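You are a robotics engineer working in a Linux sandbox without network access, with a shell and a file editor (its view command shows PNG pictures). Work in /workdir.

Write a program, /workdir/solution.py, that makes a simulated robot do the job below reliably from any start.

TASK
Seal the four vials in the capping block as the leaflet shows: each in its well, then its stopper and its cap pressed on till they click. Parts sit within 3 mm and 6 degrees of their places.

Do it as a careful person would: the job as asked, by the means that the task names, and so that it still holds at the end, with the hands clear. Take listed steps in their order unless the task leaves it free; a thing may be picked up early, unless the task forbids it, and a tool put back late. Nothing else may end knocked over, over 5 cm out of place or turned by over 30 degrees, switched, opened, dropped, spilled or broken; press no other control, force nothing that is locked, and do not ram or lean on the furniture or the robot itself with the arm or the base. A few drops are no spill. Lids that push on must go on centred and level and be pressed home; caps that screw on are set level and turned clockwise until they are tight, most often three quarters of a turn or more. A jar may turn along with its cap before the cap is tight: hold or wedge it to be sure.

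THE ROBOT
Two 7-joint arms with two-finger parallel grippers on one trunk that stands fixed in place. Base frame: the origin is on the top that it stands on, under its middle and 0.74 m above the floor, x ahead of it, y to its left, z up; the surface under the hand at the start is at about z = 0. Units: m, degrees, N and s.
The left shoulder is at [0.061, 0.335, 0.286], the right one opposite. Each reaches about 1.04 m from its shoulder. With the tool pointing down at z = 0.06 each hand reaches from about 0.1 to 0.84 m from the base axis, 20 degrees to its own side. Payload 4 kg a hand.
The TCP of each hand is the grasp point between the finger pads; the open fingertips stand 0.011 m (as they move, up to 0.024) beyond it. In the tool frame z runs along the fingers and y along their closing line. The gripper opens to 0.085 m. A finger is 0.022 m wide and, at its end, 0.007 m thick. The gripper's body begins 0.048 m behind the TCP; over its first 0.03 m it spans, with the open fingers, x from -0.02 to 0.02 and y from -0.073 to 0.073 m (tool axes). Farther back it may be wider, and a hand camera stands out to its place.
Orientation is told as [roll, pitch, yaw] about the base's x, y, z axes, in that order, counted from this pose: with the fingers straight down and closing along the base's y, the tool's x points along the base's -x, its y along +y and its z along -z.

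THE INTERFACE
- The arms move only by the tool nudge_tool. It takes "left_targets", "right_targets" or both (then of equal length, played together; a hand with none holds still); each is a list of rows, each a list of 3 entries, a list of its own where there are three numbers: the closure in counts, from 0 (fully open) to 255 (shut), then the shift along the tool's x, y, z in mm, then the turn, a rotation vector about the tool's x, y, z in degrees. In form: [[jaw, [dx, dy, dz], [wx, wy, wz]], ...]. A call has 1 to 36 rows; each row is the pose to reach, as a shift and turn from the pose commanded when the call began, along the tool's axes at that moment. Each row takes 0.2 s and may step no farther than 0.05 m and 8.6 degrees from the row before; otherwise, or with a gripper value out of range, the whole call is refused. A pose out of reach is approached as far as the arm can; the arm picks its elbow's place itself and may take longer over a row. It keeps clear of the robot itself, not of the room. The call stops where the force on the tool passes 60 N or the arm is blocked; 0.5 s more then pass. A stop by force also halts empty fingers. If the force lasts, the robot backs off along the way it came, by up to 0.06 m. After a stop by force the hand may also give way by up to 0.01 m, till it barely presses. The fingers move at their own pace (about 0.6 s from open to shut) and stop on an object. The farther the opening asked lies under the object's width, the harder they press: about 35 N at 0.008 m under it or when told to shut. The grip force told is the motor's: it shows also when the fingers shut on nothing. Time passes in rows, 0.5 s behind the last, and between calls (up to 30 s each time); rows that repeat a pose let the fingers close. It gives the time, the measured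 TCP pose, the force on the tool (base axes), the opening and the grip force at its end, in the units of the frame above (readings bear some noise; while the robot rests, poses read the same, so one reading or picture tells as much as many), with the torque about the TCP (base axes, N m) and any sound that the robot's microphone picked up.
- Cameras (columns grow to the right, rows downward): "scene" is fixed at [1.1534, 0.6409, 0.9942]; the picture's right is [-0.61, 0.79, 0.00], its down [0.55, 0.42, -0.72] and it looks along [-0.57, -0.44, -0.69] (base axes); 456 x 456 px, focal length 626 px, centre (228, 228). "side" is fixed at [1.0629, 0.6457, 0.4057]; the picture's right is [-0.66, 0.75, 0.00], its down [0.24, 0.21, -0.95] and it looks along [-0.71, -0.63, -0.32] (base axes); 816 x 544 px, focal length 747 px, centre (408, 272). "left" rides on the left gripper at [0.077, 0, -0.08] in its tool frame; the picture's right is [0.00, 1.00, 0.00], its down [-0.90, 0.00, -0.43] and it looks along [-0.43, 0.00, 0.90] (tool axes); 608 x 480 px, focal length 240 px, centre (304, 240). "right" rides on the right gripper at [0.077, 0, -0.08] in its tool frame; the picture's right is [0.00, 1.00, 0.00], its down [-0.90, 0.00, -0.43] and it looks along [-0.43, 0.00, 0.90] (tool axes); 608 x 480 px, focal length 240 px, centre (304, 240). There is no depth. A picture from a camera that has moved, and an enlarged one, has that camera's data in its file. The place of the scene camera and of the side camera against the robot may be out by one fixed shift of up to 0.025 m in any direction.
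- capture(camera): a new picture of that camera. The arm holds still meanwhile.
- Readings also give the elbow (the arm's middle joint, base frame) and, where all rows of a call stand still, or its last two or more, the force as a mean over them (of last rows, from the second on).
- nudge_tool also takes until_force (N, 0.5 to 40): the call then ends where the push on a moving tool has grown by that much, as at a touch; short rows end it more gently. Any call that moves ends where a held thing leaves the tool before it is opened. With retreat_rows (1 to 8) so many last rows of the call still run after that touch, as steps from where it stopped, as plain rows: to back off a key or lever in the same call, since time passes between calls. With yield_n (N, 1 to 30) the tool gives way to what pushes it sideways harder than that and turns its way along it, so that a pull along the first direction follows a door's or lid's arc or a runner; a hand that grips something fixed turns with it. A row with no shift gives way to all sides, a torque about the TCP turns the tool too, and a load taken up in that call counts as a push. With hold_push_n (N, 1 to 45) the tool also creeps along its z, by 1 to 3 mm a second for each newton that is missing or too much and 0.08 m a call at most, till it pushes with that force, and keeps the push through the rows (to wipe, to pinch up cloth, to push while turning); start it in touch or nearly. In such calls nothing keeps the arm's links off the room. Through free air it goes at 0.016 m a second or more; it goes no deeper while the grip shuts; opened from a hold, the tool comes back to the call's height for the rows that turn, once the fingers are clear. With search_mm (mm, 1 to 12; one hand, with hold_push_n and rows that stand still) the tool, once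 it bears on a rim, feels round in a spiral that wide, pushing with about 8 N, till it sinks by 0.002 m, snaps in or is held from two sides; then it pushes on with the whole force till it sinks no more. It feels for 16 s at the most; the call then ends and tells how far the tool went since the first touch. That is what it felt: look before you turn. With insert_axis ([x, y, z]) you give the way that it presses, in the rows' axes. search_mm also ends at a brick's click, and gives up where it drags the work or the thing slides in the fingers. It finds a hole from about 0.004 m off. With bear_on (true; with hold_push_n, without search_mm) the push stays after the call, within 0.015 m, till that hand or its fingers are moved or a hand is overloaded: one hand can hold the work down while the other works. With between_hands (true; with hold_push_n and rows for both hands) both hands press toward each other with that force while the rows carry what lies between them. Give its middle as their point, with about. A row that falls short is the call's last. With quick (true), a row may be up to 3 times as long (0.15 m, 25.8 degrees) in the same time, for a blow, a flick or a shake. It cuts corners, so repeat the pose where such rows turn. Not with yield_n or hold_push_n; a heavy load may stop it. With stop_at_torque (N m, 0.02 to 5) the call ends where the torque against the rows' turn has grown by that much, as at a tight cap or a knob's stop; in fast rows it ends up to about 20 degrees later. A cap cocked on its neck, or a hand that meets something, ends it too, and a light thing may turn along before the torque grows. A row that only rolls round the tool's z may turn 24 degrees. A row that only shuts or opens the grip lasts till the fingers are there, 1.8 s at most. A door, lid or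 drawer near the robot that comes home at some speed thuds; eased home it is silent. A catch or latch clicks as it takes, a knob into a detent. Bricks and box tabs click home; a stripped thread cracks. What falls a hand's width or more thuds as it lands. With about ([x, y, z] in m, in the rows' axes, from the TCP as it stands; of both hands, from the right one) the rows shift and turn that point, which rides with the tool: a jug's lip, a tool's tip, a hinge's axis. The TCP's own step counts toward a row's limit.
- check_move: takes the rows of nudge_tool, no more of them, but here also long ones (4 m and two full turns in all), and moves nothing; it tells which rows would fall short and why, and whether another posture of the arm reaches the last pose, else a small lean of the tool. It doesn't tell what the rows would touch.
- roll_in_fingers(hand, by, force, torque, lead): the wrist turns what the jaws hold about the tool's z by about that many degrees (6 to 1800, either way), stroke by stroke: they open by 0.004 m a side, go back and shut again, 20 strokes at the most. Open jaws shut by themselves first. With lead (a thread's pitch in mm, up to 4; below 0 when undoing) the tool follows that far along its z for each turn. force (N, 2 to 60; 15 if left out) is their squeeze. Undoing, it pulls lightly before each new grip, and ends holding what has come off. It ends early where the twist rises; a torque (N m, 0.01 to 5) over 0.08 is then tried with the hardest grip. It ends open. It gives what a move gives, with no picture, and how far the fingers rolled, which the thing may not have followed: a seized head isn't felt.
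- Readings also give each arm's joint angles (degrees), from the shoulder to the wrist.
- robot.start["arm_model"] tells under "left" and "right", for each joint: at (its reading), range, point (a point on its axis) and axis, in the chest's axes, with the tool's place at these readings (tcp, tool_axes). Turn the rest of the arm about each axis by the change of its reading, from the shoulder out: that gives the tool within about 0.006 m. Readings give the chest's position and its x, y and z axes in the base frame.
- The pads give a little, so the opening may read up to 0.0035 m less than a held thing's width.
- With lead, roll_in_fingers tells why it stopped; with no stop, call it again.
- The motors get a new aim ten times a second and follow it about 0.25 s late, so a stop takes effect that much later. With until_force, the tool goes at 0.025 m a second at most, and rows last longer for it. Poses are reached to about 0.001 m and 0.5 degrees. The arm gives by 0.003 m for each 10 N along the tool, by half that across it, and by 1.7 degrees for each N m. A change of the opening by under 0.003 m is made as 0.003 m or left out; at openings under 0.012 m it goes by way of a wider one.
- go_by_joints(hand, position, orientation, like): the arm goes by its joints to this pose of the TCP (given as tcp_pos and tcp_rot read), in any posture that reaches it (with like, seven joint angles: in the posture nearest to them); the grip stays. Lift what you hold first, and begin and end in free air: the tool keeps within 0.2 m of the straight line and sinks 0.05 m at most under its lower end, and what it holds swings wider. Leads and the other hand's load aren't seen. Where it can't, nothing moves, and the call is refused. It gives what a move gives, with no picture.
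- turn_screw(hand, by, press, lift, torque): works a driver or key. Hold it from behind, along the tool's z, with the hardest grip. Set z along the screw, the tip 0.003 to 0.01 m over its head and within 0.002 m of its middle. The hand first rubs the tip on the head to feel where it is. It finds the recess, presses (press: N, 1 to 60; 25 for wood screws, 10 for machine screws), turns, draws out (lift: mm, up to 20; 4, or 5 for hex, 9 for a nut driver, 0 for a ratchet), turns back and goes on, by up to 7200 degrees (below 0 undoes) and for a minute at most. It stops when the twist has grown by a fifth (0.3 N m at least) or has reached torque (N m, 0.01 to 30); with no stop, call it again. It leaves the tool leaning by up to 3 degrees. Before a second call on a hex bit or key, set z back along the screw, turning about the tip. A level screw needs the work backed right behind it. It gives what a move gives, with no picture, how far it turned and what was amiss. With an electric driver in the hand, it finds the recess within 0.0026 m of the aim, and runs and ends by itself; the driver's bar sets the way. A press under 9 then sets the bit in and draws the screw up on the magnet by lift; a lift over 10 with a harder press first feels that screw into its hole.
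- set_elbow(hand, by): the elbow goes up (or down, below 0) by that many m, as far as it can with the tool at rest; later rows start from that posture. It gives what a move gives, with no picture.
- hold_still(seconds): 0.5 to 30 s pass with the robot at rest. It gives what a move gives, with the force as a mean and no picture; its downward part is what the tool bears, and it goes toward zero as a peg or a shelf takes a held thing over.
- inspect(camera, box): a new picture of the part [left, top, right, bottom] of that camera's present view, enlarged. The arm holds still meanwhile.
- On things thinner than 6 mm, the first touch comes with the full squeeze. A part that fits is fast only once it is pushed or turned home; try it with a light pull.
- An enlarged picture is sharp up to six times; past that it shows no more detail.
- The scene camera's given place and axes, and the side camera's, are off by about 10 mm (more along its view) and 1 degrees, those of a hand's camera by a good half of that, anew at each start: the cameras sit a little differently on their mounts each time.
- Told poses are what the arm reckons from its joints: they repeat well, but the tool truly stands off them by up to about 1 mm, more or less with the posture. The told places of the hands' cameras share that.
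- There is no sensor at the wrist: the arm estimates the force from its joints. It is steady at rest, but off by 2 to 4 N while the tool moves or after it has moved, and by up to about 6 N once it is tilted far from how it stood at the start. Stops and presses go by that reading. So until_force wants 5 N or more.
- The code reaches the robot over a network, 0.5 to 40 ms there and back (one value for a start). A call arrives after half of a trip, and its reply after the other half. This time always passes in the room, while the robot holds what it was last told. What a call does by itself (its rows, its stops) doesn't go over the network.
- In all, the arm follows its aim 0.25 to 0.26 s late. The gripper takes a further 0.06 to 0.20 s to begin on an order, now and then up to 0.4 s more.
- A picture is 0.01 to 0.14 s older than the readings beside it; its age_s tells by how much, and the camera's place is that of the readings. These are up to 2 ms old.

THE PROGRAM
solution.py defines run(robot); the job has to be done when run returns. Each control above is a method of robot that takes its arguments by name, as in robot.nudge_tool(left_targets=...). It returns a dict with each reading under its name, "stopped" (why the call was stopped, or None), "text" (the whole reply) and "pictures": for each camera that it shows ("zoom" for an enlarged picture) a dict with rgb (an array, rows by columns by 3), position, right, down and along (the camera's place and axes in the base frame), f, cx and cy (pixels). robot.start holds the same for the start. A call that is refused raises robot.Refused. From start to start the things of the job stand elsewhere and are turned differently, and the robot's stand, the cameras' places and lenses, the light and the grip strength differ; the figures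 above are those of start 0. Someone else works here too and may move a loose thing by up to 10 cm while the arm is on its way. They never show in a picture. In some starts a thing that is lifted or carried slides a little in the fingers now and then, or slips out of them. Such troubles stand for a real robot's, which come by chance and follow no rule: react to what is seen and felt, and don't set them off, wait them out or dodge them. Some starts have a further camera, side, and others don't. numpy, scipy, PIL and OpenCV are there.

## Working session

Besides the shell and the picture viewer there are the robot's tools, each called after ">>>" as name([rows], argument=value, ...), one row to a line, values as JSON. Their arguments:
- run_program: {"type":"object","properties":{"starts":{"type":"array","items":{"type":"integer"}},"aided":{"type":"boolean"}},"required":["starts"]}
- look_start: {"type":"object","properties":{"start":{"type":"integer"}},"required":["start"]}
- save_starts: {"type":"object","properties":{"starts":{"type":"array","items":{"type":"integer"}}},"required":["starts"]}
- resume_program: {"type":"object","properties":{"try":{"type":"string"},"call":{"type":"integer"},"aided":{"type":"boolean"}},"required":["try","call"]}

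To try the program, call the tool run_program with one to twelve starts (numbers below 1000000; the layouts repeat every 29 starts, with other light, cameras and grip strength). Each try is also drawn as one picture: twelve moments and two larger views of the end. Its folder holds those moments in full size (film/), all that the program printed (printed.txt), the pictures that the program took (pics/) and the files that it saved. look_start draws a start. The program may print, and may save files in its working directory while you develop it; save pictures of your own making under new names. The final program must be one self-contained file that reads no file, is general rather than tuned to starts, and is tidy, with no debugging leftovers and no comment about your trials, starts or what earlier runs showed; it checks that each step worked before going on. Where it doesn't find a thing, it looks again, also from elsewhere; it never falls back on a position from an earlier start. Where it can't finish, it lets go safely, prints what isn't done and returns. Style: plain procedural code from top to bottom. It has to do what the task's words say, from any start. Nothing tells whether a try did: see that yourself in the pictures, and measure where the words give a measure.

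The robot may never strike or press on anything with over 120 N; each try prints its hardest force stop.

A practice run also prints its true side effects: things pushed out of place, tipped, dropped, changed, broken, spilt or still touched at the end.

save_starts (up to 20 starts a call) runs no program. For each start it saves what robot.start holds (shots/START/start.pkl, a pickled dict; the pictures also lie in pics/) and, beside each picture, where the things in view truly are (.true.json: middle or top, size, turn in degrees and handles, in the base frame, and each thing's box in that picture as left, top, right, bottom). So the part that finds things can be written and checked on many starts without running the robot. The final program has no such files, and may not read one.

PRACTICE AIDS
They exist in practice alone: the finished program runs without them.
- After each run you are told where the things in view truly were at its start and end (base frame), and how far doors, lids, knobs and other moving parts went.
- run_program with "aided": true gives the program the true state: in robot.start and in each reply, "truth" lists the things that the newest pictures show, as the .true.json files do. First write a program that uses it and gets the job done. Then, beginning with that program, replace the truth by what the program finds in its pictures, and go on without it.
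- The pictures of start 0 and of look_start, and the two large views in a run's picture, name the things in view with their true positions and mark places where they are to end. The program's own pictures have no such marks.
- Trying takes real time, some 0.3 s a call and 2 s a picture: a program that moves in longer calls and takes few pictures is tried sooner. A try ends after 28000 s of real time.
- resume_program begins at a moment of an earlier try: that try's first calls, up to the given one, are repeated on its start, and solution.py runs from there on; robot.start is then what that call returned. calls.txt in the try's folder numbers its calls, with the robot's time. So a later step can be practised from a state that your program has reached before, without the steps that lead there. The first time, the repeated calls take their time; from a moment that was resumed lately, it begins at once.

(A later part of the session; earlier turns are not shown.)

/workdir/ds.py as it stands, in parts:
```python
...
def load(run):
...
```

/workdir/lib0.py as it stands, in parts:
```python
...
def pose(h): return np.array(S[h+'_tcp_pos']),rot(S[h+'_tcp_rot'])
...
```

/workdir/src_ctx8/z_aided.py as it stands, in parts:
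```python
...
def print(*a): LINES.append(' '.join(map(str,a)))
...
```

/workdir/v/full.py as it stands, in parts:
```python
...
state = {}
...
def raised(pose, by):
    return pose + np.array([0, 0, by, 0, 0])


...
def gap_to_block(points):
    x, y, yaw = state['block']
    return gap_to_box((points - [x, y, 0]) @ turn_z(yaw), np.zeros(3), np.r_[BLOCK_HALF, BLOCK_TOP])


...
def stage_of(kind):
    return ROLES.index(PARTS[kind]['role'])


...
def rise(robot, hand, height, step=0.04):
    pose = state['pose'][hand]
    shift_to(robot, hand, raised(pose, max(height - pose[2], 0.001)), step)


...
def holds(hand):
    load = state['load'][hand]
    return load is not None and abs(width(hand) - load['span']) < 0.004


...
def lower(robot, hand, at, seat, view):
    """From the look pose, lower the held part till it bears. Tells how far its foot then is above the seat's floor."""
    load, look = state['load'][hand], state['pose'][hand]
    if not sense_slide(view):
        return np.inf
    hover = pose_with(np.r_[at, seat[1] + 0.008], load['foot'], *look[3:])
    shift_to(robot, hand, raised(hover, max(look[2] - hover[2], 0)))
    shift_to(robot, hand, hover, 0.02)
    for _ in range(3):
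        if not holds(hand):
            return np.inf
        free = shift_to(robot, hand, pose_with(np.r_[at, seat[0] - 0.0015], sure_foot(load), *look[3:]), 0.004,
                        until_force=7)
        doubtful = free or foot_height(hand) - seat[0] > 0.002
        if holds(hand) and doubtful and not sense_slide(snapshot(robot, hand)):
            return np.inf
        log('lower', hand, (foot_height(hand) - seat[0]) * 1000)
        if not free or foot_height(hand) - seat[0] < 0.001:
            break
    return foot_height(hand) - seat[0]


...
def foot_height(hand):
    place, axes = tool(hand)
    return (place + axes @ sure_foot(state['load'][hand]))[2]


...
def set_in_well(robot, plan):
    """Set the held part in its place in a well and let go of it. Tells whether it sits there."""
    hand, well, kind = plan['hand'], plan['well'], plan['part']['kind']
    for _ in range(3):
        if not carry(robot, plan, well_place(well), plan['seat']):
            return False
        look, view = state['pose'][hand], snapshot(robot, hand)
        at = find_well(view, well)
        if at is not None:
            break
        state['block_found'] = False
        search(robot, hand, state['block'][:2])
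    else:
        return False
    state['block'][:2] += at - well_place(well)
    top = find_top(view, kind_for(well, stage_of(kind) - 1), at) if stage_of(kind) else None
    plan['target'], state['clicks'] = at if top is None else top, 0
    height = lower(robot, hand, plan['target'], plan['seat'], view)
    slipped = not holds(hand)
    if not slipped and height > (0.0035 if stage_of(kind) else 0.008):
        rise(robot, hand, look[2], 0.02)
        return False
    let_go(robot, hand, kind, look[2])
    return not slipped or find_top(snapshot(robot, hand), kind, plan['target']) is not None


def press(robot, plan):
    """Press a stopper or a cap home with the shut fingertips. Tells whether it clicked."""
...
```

```bash
cd /workdir && for f in runs/04[45]_start*/log.txt; do echo -n "$(basename $(dirname $f)): "; grep -E "LOWER|PLAN" $f | awk '/PLAN/{k=$3} /LOWER/{if(k=="cap")printf "%s ", $3}'; echo; done
```

```text
044_start430: 0.50 0.90 0.85 0.71 
044_start431: 0.80 1.01 0.91 0.98 
044_start432: 0.40 0.60 -0.10 0.70 0.70 
044_start433: 0.60 0.70 0.70 0.80 
044_start434: 0.90 0.30 0.81 0.91 
044_start435: 0.70 -0.80 0.80 0.70 
044_start436: 2.50 -0.10 0.70 0.70 0.40 
044_start437: 0.50 1.10 0.80 0.50 
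044_start438: 0.90 -0.20 0.60 1.08 
044_start439: 0.10 0.20 0.32 0.88 
044_start440: 0.70 0.70 -0.99 0.30 
044_start441: 0.10 0.90 0.50 0.70 
045_start442: 0.90 0.80 -0.30 0.92 
045_start443: 0.40 1.20 1.10 1.10 0.70 1.00 
045_start444: 0.40 0.60 0.22 0.68 
045_start445: 0.60 0.60 0.21 0.20 
045_start446: 0.60 0.40 0.70 0.51 
045_start447: 4.18 
045_start448: 0.60 0.40 0.80 0.70 
045_start449: 1.00 0.60 0.69 -0.16 
045_start450: 0.90 0.91 1.00 0.50 
045_start451: 0.80 1.00 0.79 0.72 
045_start452: 0.70 0.50 -0.20 0.60 
045_start453: 8.50 0.10 0.90 0.39 0.80 0.90 
```

```bash
cd /workdir && ls runs/045_start447/pics | tail -20 | tr '\n' ' '; sed -n 1,60p src/d_see.py >/dev/null; grep -n "def sense_slide" -A48 src/d_see.py; grep -n "def find_top" -A25 src/d_see.py
```

```text
275_right.json 275_right.png 280_right.json 280_right.png 284_right.json 284_right.png 286_right.json 286_right.png 288_right.json 288_right.png 299_right.json 299_right.png 301_right.json 301_right.png 304_right.json 304_right.png 308_right.json 308_right.png 312_right.json 312_right.png 239:def sense_slide(view):
240-    """Follow the held part as it slides along the fingers. Tells whether it still looks as it did when it was taken."""
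241-    load, (place, axes) = state['load'][view['hand']], tool(view['hand'])
242-    look, reach = LOOKS[load['kind']], 0.009 if stage_of(load['kind']) else 0.028
243-    points, normals = outline(view, look['edges'][:2] + look.get('bands', ()), place + axes @ load['foot'])
244-    free = np.abs(normals @ axes[:, 1]) < 0.75
245-    slides = np.arange(-0.009, reach, 0.00025) if 'fit' in load else np.arange(-0.003, 0.003, 0.00025)
246-    shifts = (load.get('bias', 0) + slides)[:, None, None] * axes[:, 2]
247-    fits = edge_strength(view, points[free] + shifts, normals[free]).mean(1)
248-    slid, fit, unmoved = slides[fits.argmax()], fits.max(), fits[np.abs(slides).argmin()]
249-    log('inhand', view['hand'], slid * 1000, fit, unmoved)
250-    if 'fit' not in load:
251-        load.update(fit=fit, bias=slid)
252-    elif fit < 0.6 * load['fit']:
253-        return False
254-    elif abs(slid) > 0.0015 and fit > unmoved + 0.05:
255-        load.update(foot=load['foot'] + [0, 0, slid], slid=load['slid'] + slid)
256-    return True
232:def find_top(view, kind, near):
233-    """The middle of a part that sits in a well near a place, or None if the view does not show it there."""
234-    at, fit = pinpoint(view, kind, near, 0.0015, seat_of(kind)[0] - (0.001 if stage_of(kind) else 0))
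235-    log('top', kind, (at - near) * 1000, fit)
236-    return at if fit > 0.4 else None
237-
238-
239-def sense_slide(view):
240-    """Follow the held part as it slides along the fingers. Tells whether it still looks as it did when it was taken."""
241-    load, (place, axes) = state['load'][view['hand']], tool(view['hand'])
242-    look, reach = LOOKS[load['kind']], 0.009 if stage_of(load['kind']) else 0.028
243-    points, normals = outline(view, look['edges'][:2] + look.get('bands', ()), place + axes @ load['foot'])
244-    free = np.abs(normals @ axes[:, 1]) < 0.75
245-    slides = np.arange(-0.009, reach, 0.00025) if 'fit' in load else np.arange(-0.003, 0.003, 0.00025)
246-    shifts = (load.get('bias', 0) + slides)[:, None, None] * axes[:, 2]
247-    fits = edge_strength(view, points[free] + shifts, normals[free]).mean(1)
248-    slid, fit, unmoved = slides[fits.argmax()], fits.max(), fits[np.abs(slides).argmin()]
249-    log('inhand', view['hand'], slid * 1000, fit, unmoved)
250-    if 'fit' not in load:
251-        load.update(fit=fit, bias=slid)
252-    elif fit < 0.6 * load['fit']:
253-        return False
254-    elif abs(slid) > 0.0015 and fit > unmoved + 0.05:
255-        load.update(foot=load['foot'] + [0, 0, slid], slid=load['slid'] + slid)
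256-    return True
```

```bash
cd /workdir && grep -n -E "PLAN|LOWER|PRESSED|TOP |NOTE" runs/045_start447/log.txt | sed -E 's/ +/ /g' | cut -c1-150; python3 - <<'E'
import pickle
R=pickle.load(open('/workdir/runs/045_start447/rec.pkl','rb'))
for k in (64,66,67,68):
    print(k,[(t['name'],[round(x,4) for x in t['centre']],t['tilt']) for t in R[k]['truth'] if abs(t['centre'][0]-0.259)<0.02 and abs(t['centre'][1]-0.18)<0.02])
E
```

```text
64: PLAN clear vial [ 0.214 -0.025] 0 right 0 -120.00 -112.50 1.15 [0.259 0.179]
88: LOWER right -0.10
91: PLAN amber vial [0.448 0.186] 1 right 0 -127.50 -105.00 0.91 [0.209 0.134]
112: LOWER right 0.20
115: PLAN amber vial [0.345 0.37 ] 2 right 12 -112.50 -105.00 1.82 [0.159 0.088]
136: LOWER right -0.05
139: PLAN clear vial [0.194 0.387] 3 right -12 135.00 -157.50 1.89 [0.109 0.042]
160: LOWER right 0.10
163: PLAN orange stopper [0.358 0.046] 0 right 0 -172.50 -157.50 0.26 [0.259 0.18 ]
178: TOP clear vial [0.745 0.558] 0.74
185: LOWER right 0.60
191: PRESSED right -0.69 1
193: PLAN black stopper [0.061 0.172] 1 right 0 -157.50 -172.50 0.33 [0.209 0.134]
208: TOP amber vial [-0.187 0.513] 0.56
215: LOWER right 1.50
219: LOWER right 1.40
223: LOWER right 1.40
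229: PRESSED right -0.99 1
231: PLAN orange stopper [0.279 0.083] 3 right 0 172.50 -165.00 0.37 [0.109 0.042]
246: TOP clear vial [0.233 0.886] 0.77
253: LOWER right 0.10
259: PRESSED right -0.69 1
261: PLAN black stopper [0.513 0.306] 2 right 12 -142.50 -112.50 1.11 [0.159 0.088]
276: TOP amber vial [ 0.908 -0.526] 0.62
283: LOWER right 1.39
287: LOWER right 1.39
291: LOWER right 1.39
297: PRESSED right -0.76 1
299: PLAN blue cap [0.155 0.247] 0 right -12 -172.50 172.50 1.12 [0.259 0.18 ]
314: TOP orange stopper [0.096 0.528] 0.62
321: LOWER right 4.18
324: NOTE bump [ 0.16 0.25 0.11 -172.26 -11.8 ]
327: NOTE bump [ 0.16 0.25 0.11 -172.38 -12.2 ]
330: NOTE bump [ 0.16 0.24 0.1 97.44 -12.7 ]
333: NOTE bump [ 0.16 0.25 0.1 -150.1 -12.1 ]
64 [('large clear vial', [0.259, 0.18, 0.05], 0), ('orange vial stopper', [0.259, 0.18, 0.092], 0)]
66 [('large clear vial', [0.259, 0.18, 0.05], 0), ('orange vial stopper', [0.259, 0.18, 0.092], 0)]
67 [('large clear vial', [0.259, 0.18, 0.05], 0), ('orange vial stopper', [0.259, 0.18, 0.092], 0), ('blue vial cap', [0.261, 0.179, 0.157], 0)]
68 [('large clear vial', [0.259, 0.18, 0.054], 1), ('orange vial stopper', [0.258, 0.18, 0.096], 1), ('blue vial cap', [0.258, 0.18, 0.099], 1)]
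```

```bash
cd /workdir && sed -n 314,322p runs/045_start447/log.txt | sed -E 's/ +/ /g' | cut -c1-500; echo; grep -h "until_force': 7" runs/04[45]_start*/log.txt | grep -i -E "snap|click" | sed -E 's/ +/ /g' | cut -c1-60,250-420 | head; echo; grep -h -o -E "(a snap|[a-z ]*click[a-z ]*|[a-z ]*thud[a-z ]*)" runs/04[45]_start*/log.txt | sort | uniq -c
```

```text
 TOP orange stopper [0.096 0.528] 0.62
 INHAND right 0.75 0.50 0.36 TRUE [-1.5 0.3 0.3] tilt 0
 296.7 r n1 -> [ 0.263 0.18 0.178 172.5 -12. ] err [-0.3 -0.1 -0.6] F[-0.8, -0.4, -0.7] w0.0360 g36 elb0.011 
 297.8 r n3 -> [ 0.263 0.18 0.134 172.5 -12. ] err [-0.2 0.1 0.3] F[0.1, -0.7, 0.6] w0.0360 g35 elb0.012 
 299.5 r n5 {'until_force': 7} -> [ 0.263 0.18 0.115 172.5 -12. ] err [-0.2 -0.3 5.7] F[0.5, -0.7, -2.1] w0.0360 g35 elb0.012 stopped in row 5 (right hand): the force on the tool changed by as much as was asked; the commanded pose now lies on the row's line, as far along as the tool got snap
 shot 68
 INHAND right 0.75 0.46 0.37 TRUE [-1.6 0.2 0.5] tilt 1
 LOWER right 4.18
 300.7 r n3 -> [ 0.263 0.18 0.178 172.5 -12. ] err [0.3 0.5 0.1] F[0.1, -0.5, -1.9] w0.0360 g35 elb0.011 

 299.5 r n5 {'until_force': 7} -> [ 0.263 0.18 0.115 172.5 -w's line, as far along as the tool got snap
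```

```bash
cd /workdir && N=9 python3 an.py 045 | grep -v -E "INHAND|UNTWISTED|PICK [a-z]" | sed -E 's/ +/ /g' | cut -c1-170 | head -70; grep -n "def seat_of" -A12 src/b_plan.py; cat build.sh; cat src/z_side.py
```

```text
runs/045_start442 plans 13 checks 0 stock 1 cpu 33
runs/045_start443 plans 13 checks 0 stock 1 cpu 36
 384 s79 L392 #12 blue cap [ 0.044 -0.21 ] 3 left -12 -127.50 -112.50 1.37 [ 0.2 | TOP orange stopper [1.3 1.88] 0.51
 ... 1 more
runs/045_start444 plans 13 checks 0 stock 1 cpu 32
runs/045_start445 plans 12 checks 0 stock 1 cpu 29
 268 s53 L251 #7 black stopper [ 0.269 -0.402] 1 left 12 105.00 112.50 0.97 [ 0 | LOWER left 1.90
 289 s58 L281 #8 black stopper [ 0.087 -0.062] 2 left -24 112.50 135.00 2.22 [0 | LOWER left 2.22
runs/045_start446 plans 12 checks 0 stock 1 cpu 29
 167 s33 L132 #3 amber vial [0.297 0.214] 2 left 0 157.50 105.00 1.80 [ 0.191 - | LOWER left 7.00
runs/045_start447 plans 9 checks 0 stock 1 cpu 30
 299 s68 L321 #9 blue cap [0.155 0.247] 0 right -12 -172.50 172.50 1.12 [0.259 | LOWER right 4.18
 302 s68 L324 #9 blue cap [0.155 0.247] 0 right -12 -172.50 172.50 1.12 [0.259 | NOTE bump [ 0.16 0.25 0.11 -172.26 -11.8 ]
 308 s68 L327 #9 blue cap [0.155 0.247] 0 right -12 -172.50 172.50 1.12 [0.259 | NOTE bump [ 0.16 0.25 0.11 -172.38 -12.2 ]
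 315 s68 L330 #9 blue cap [0.155 0.247] 0 right -12 -172.50 172.50 1.12 [0.259 | NOTE bump [ 0.16 0.24 0.1 97.44 -12.7 ]
 ... 1 more
runs/045_start448 plans 13 checks 0 stock 3 cpu 30
 144 s30 L116 #3 amber vial [0.217 0.293] 2 right 0 -82.50 -97.50 1.32 [ 0.21 - | AGAIN [ 1.85 -3.05] 0.32
runs/045_start449 plans 14 checks 0 stock 4 cpu 46
 140 s27 L86 #1 black stopper [-0.052 0.406] None left -24 -37.50 157.50 3.96 | AGAIN [-0.98 -2.75] 0.05
runs/045_start450 plans 12 checks 0 stock 2 cpu 33
runs/045_start451 plans 14 checks 0 stock 3 cpu 41
 133 s27 L99 #2 clear vial [0.664 0.024] 0 left 0 -105.00 -120.00 0.74 [0.274 | 133.4 l n12 -> [ 0.264 0.11 0.19 240. 0. ] in row 5 (left hand): the held thing left the t
 156 s36 L121 #2 clear vial [0.664 0.024] 0 left 0 -105.00 -120.00 0.74 [0.274 | NOTE examined clear vial [0.701 0.004] [0.677 0.011] [ 0.949 -0.315 0. ] 0.89 False 3
 221 s45 L157 #2 clear vial [0.664 0.024] 0 left 0 -105.00 -120.00 0.74 [0.274 | NOTE examined clear vial [0.534 0.056] [0.541 0.061] [-0.792 -0.611 0. ] 0.88 False 3
 284 s54 L194 #2 clear vial [0.664 0.024] 0 left 0 -105.00 -120.00 0.74 [0.274 | NOTE examined clear vial [0.54 0.062] [0.54 0.062] [0. 0. 1.] 0.32 True 3
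 362 s71 L275 #6 black stopper [ 0.451 -0.028] 2 left 0 165.00 -172.50 0.30 [0. | AGAIN [-2.4 -0.57] 0.09
runs/045_start452 plans 12 checks 0 stock 2 cpu 34
runs/045_start453 plans 15 checks 0 stock 3 cpu 34
 111 s24 L84 #1 clear vial [0.321 0.132] 0 left 0 -105.00 -135.00 0.73 [ 0.209 | LOWER left 2.80
 160 s34 L135 #3 amber vial [0.029 0.166] 2 right 0 -37.50 -60.00 1.11 [0.209 0 | LOWER right 13.60
 168 s36 L145 #3 amber vial [0.029 0.166] 2 right 0 -37.50 -60.00 1.11 [0.209 0 | LOWER right -1.80
 ... 14 more
359:def seat_of(kind):
360-    """The height of a part's foot in its place, and of the rim that it has to enter."""
361-    part = PARTS[kind]
362-    if part['role'] == 'vial':
363-        return WELL_FLOOR, BLOCK_TOP
364-    mouth = MOUTH_Z[part['ring']]
365-    return (mouth - 0.007, mouth) if part['role'] == 'stopper' else (mouth - 0.006, mouth + 0.004)
366-
367-
368-def open_for(kind, margin):
369-    return 2 * (PARTS[kind]['radius'] + margin)
370-
371-
#!/bin/bash
cd /workdir
cat src/a_head.py src/a2.py src/b_plan.py src/c_move.py src/d_see.py src/d2.py src/e_job.py > v/full.py
if [ "$1" = final ]; then grep -v -E "^\s*log\(" v/full.py > solution.py; else cat v/full.py src/y_log.py > solution.py; fi
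python3 -c "import ast;ast.parse(open('solution.py').read())" && wc -l solution.py


# practice drill: the part sits a few mm sideways of where the program believes it
_pick=pick; SEEN={}
def pick(robot,plan):
    ok=_pick(robot,plan); kind=plan['part']['kind']
    if ok and plan['well'] is not None and kind not in SEEN:
        rng=np.random.default_rng(int(abs(plan['part']['at'][0])*1e6))
        d=rng.choice([-1,1])*(rng.uniform(0.003,0.006) if 'vial' in kind else rng.uniform(0.002,0.004)); SEEN[kind]=d
        L=state['load'][plan['hand']]; L['foot']=L['foot']-[d,0,0]
        log('note','SIDE',kind,d*1000)
    return ok
```

```bash
cd /workdir && python3 - <<'E'
p='src/e_job.py'; s=open(p).read()
old="""    slipped = not holds(hand)
    if not slipped and height > (0.0035 if stage_of(kind) else 0.008):
        rise(robot, hand, look[2], 0.02)
        return False
"""
new="""    slipped = not holds(hand)
    if not slipped and stage_of(kind) and state['clicks']:
        # It has snapped on already, and the vial hangs on it by as much as the hand has given way.
        hanging = np.clip(foot_height(hand) - plan['seat'][0], 0.0005, 0.01)
        shift_to(robot, hand, raised(state['pose'][hand], -hanging), 0.002)
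    elif not slipped and height > (0.0035 if stage_of(kind) else 0.008):
        rise(robot, hand, look[2], 0.02)
        return False
"""
assert old in s; s=s.replace(old,new)
old="""        if not free or foot_height(hand) - seat[0] < 0.001:
            break
"""
assert old in s
open(p,'w').write(s)
E
cat > src/z_snap.py <<'E'


# practice drill: lower stoppers and caps with a harder stop, so that they snap on while held
_shift=shift_to
def shift_to(robot,hand,pose,step=0.04,**o):
    L=state['load'][hand]
    if o.get('until_force')==7 and L and stage_of(L['kind']) and gap_to_block(np.r_[pose[:2],0])<0.001:
        o['until_force']=16; pose=raised(pose,-0.008)
    return _shift(robot,hand,pose,step,**o)
E
./build.sh && cp solution.py v/dev.py && cat v/full.py src/z_snap.py src/y_log.py > solution.py
```

```text
1675 solution.py
```

>>> run_program(starts=[447,454], aided=true)

```text
start 447: the program ran to its end; ended at 397 s after 350 calls; force stops 0; side effects: none; picture: runs/046_start447/film.png
truly, at the start (base frame, m): vial capping block middle [0.184, 0.11, 0.013], turned -138.0 degrees; large clear vial middle [0.214, -0.024, 0.044], turned 92.0 degrees; small amber vial middle [0.448, 0.186, 0.035], turned -30.0 degrees; small amber vial middle [0.345, 0.371, 0.035], turned 75.0 degrees; large clear vial middle [0.193, 0.387, 0.044], turned -146.0 degrees; orange vial stopper middle [0.358, 0.047, 0.006], turned -73.0 degrees; blue vial cap middle [0.083, -0.125, 0.007], turned 43.0 degrees; black vial stopper middle [0.514, 0.307, 0.006], turned -97.0 degrees; red vial cap middle [-0.096, 0.107, 0.007], turned 139.0 degrees; black vial stopper middle [0.061, 0.173, 0.006], turned 110.0 degrees; red vial cap middle [0.131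, -0.054, 0.007], turned -34.0 degrees; orange vial stopper middle [0.28, 0.083, 0.006], turned -146.0 degrees; blue vial cap middle [0.155, 0.248, 0.007], turned -111.0 degrees; vial sealing leaflet middle [0.441, -0.133, 0.133], turned -132.0 degrees; white pump rotor middle [0.516, 0.445, 0.018], turned -135.0 degrees; cracked brown pump rotor middle [0.626, 0.315, 0.018], turned -135.0 degrees
truly, at the end (base frame, m): vial capping block middle [0.184, 0.111, 0.013], turned -138.0 degrees; large clear vial middle [0.259, 0.18, 0.05], turned 100.0 degrees; small amber vial middle [0.208, 0.134, 0.041], turned -5.0 degrees; small amber vial middle [0.159, 0.088, 0.041], turned 82.0 degrees; large clear vial middle [0.109, 0.042, 0.05], turned -78.0 degrees; orange vial stopper middle [0.259, 0.18, 0.092], turned -57.0 degrees; blue vial cap middle [0.109, 0.042, 0.094], turned 141.0 degrees; black vial stopper middle [0.159, 0.088, 0.074], turned -67.0 degrees; red vial cap middle [0.159, 0.088, 0.076], turned -161.0 degrees; black vial stopper middle [0.208, 0.134, 0.074], turned 89.0 degrees; red vial cap middle [0.208, 0.134, 0.076], turned 1.0 degrees; orange vial stopper middle [0.109, 0.042, 0.092], turned -125.0 degrees; blue vial cap middle [0.259, 0.18, 0.094], turned -125.0 degrees
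All four vials are sealed.

start 454: the program ran to its end; ended at 422 s after 375 calls; force stops 0; side effects: none; picture: runs/046_start454/film.png
truly, at the start (base frame, m): vial capping block middle [0.206, 0.043, 0.013], turned -92.0 degrees; large clear vial middle [0.194, 0.421, 0.044], turned -127.0 degrees; small amber vial middle [0.342, 0.173, 0.035], turned -23.0 degrees; small amber vial middle [0.231, 0.327, 0.035], turned 21.0 degrees; large clear vial middle [0.32, 0.333, 0.044], turned 81.0 degrees; orange vial stopper middle [0.078, 0.018, 0.006], turned 172.0 degrees; blue vial cap middle [0.336, 0.081, 0.007], turned 30.0 degrees; black vial stopper middle [0.35, -0.082, 0.006], turned -16.0 degrees; red vial cap middle [0.32, -0.154, 0.007], turned 142.0 degrees; black vial stopper middle [0.199, 0.237, 0.006], turned -78.0 degrees; red vial cap middle [0.047, -0.228, 0.007], turned -73.0 degrees; orange vial stopper middle [0.065, 0.171, 0.006], turned -126.0 degrees; blue vial cap middle [0.108, -0.164, 0.007], turned 56.0 degrees; vial sealing leaflet middle [0.529, 0.054, 0.133], turned -91.0 degrees; cracked brown pump rotor middle [0.37, 0.515, 0.018], turned -90.0 degrees; syrup pump leaflet middle [0.549, 0.695, 0.133], turned -90.0 degrees
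truly, at the end (base frame, m): vial capping block middle [0.206, 0.043, 0.013], turned -92.0 degrees; large clear vial middle [0.202, -0.059, 0.05], turned -21.0 degrees; small amber vial middle [0.207, 0.077, 0.041], turned -16.0 degrees; small amber vial middle [0.204, 0.009, 0.041], turned 14.0 degrees; large clear vial middle [0.209, 0.145, 0.05], turned 88.0 degrees; orange vial stopper middle [0.209, 0.145, 0.092], turned -148.0 degrees; blue vial cap middle [0.209, 0.145, 0.094], turned 44.0 degrees; black vial stopper middle [0.204, 0.009, 0.074], turned 15.0 degrees; red vial cap middle [0.207, 0.077, 0.076], turned 180.0 degrees; black vial stopper middle [0.207, 0.077, 0.074], turned -85.0 degrees; red vial cap middle [0.204, 0.009, 0.076], turned -34.0 degrees; orange vial stopper middle [0.202, -0.059, 0.092], turned -155.0 degrees; blue vial cap middle [0.202, -0.059, 0.094], turned 72.0 degrees; syrup pump leaflet middle [0.549, 0.695, 0.133], turned -90.0 degrees; white pump rotor middle [0.37, 0.605, 0.018], turned -90.0 degrees; cracked brown pump rotor middle [0.37, 0.515, 0.018], turned -90.0 degrees
All four vials are sealed.
```

```bash
cd /workdir && for r in runs/046_*; do echo $r; grep -E "LOWER|PRESSED|snap" $r/log.txt | sed -E 's/ +/ /g; s/stopped in row.*got//' | cut -c1-150 | tail -24; done
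```

```text
runs/046_start447
 LOWER right 0.90
 208.4 r n12 {'until_force': 26} -> [ 0.26 0.18 0.093 202.5 0. ] err [ 0.6 1.2 29. ] F[-0.7, -0.6, 1.0] w0.0000 g22 elb0.027  snap
 PRESSED right -0.99 1
 LOWER right 0.70
 229.1 r n12 {'until_force': 26} -> [ 0.209 0.134 0.075 187.5 0. ] err [-0.3 -0.2 29. ] F[-1.3, -0.5, 0.8] w0.0000 g26 elb0.024  snap
 PRESSED right -0.99 1
 LOWER right 0.70
 248.3 r n12 {'until_force': 26} -> [ 0.11 0.042 0.093 195. 0. ] err [-0.3 0.9 29.1] F[-1.1, -0.9, 1.5] w0.0000 g22 elb0.033  snap
 PRESSED right -0.89 1
 LOWER right 2.13
 273.0 r n12 {'until_force': 26} -> [ 0.162 0.093 0.077 247.5 12. ] err [-0.1 0.7 29.2] F[-1.9, 0.1, 1.2] w0.0000 g28 elb0.044  snap
 PRESSED right -0.76 1
 290.9 r n7 {'until_force': 16} -> [ 0.263 0.18 0.107 172.5 -12. ] err [ 0.6 -0.2 8.9] F[0.5, -0.4, 0.5] w0.0360 g35 elb0.015  snap
 LOWER right -0.59
 PRESSED right -0.86 1
 328.2 l n7 {'until_force': 16} -> [ 0.108 0.042 0.105 195. 0. ] err [ 0.2 -0.1 8.8] F[1.7, 2.6, 0.0] w0.0360 g36 elb0.019  snap
 LOWER left -0.70
 PRESSED left -0.79 1
 350.4 l n7 {'until_force': 16} -> [ 0.21 0.134 0.084 180. -12. ] err [ 1.5 -0.6 9.7] F[1.8, 0.9, 1.9] w0.0320 g35 elb0.024  snap
 LOWER left 0.14
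 PRESSED left -0.76 1
 381.1 l n7 {'until_force': 16} -> [0.158 0.088 0.088 7.5 0. ] err [-0.2 -0.8 8.9] F[1.6, 2.3, 2.2] w0.0323 g36 elb0.032  snap
 LOWER left -0.60
 PRESSED left -0.59 1
runs/046_start454
 LOWER right 0.70
 243.6 r n12 {'until_force': 26} -> [ 0.206 0.077 0.075 247.5 0. ] err [ 0.3 1.2 28.6] F[0.3, -0.6, 1.1] w0.0000 g27 elb0.040  snap
 PRESSED right -1.39 1
 LOWER right 0.70
 264.3 r n12 {'until_force': 26} -> [ 0.208 0.146 0.093 255. 0. ] err [ 0.3 -0.4 29. ] F[-2.8, -0.6, 1.1] w0.0000 g25 elb0.048  snap
 PRESSED right -0.99 1
 LOWER right 0.20
 284.5 r n12 {'until_force': 26} -> [ 0.204 0.009 0.075 255. 0. ] err [ 0.3 1.1 28.8] F[-1.5, -1.2, 3.5] w0.0000 g26 elb0.048  snap
 PRESSED right -1.19 1
 LOWER right 0.30
 307.8 r n12 {'until_force': 26} -> [ 0.201 -0.059 0.093 307.5 0. ] err [-0. 0.5 28.8] F[-1.5, 0.4, 3.2] w0.0000 g26 elb0.040  snap
 PRESSED right -1.19 1
 322.7 r n7 {'until_force': 16} -> [ 0.209 0.145 0.104 315. 0. ] err [ 0.1 -0. 9.4] F[-1.3, -2.1, 3.3] w0.0360 g35 elb0.044  snap
 LOWER right -0.10
 PRESSED right -1.39 1
 346.4 r n7 {'until_force': 16} -> [ 0.206 0.077 0.088 315. 0. ] err [-0.3 0.5 9.3] F[0.6, 0.3, 2.7] w0.0324 g36 elb0.045  snap
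 LOWER right -0.20
 PRESSED right -1.39 1
 381.6 l n7 {'until_force': 16} -> [ 0.201 -0.058 0.105 142.5 0. ] err [ 0.1 -0.1 9.3] F[0.3, 0.8, 3.6] w0.0364 g36 elb0.013  snap
 LOWER left -0.20
 PRESSED left -1.59 1
 406.9 l n7 {'until_force': 16} -> [ 0.205 0.013 0.089 270. -12. ] err [-0.1 -0.5 8.5] F[-0.5, 0.8, 0.5] w0.0320 g35 elb0.047  snap
 LOWER left -0.97
 PRESSED left -1.46 1
```

```bash
cd /workdir && ./build.sh && rm -rf src_ctx9 && cp -r src src_ctx9
```

```text
1675 solution.py
```

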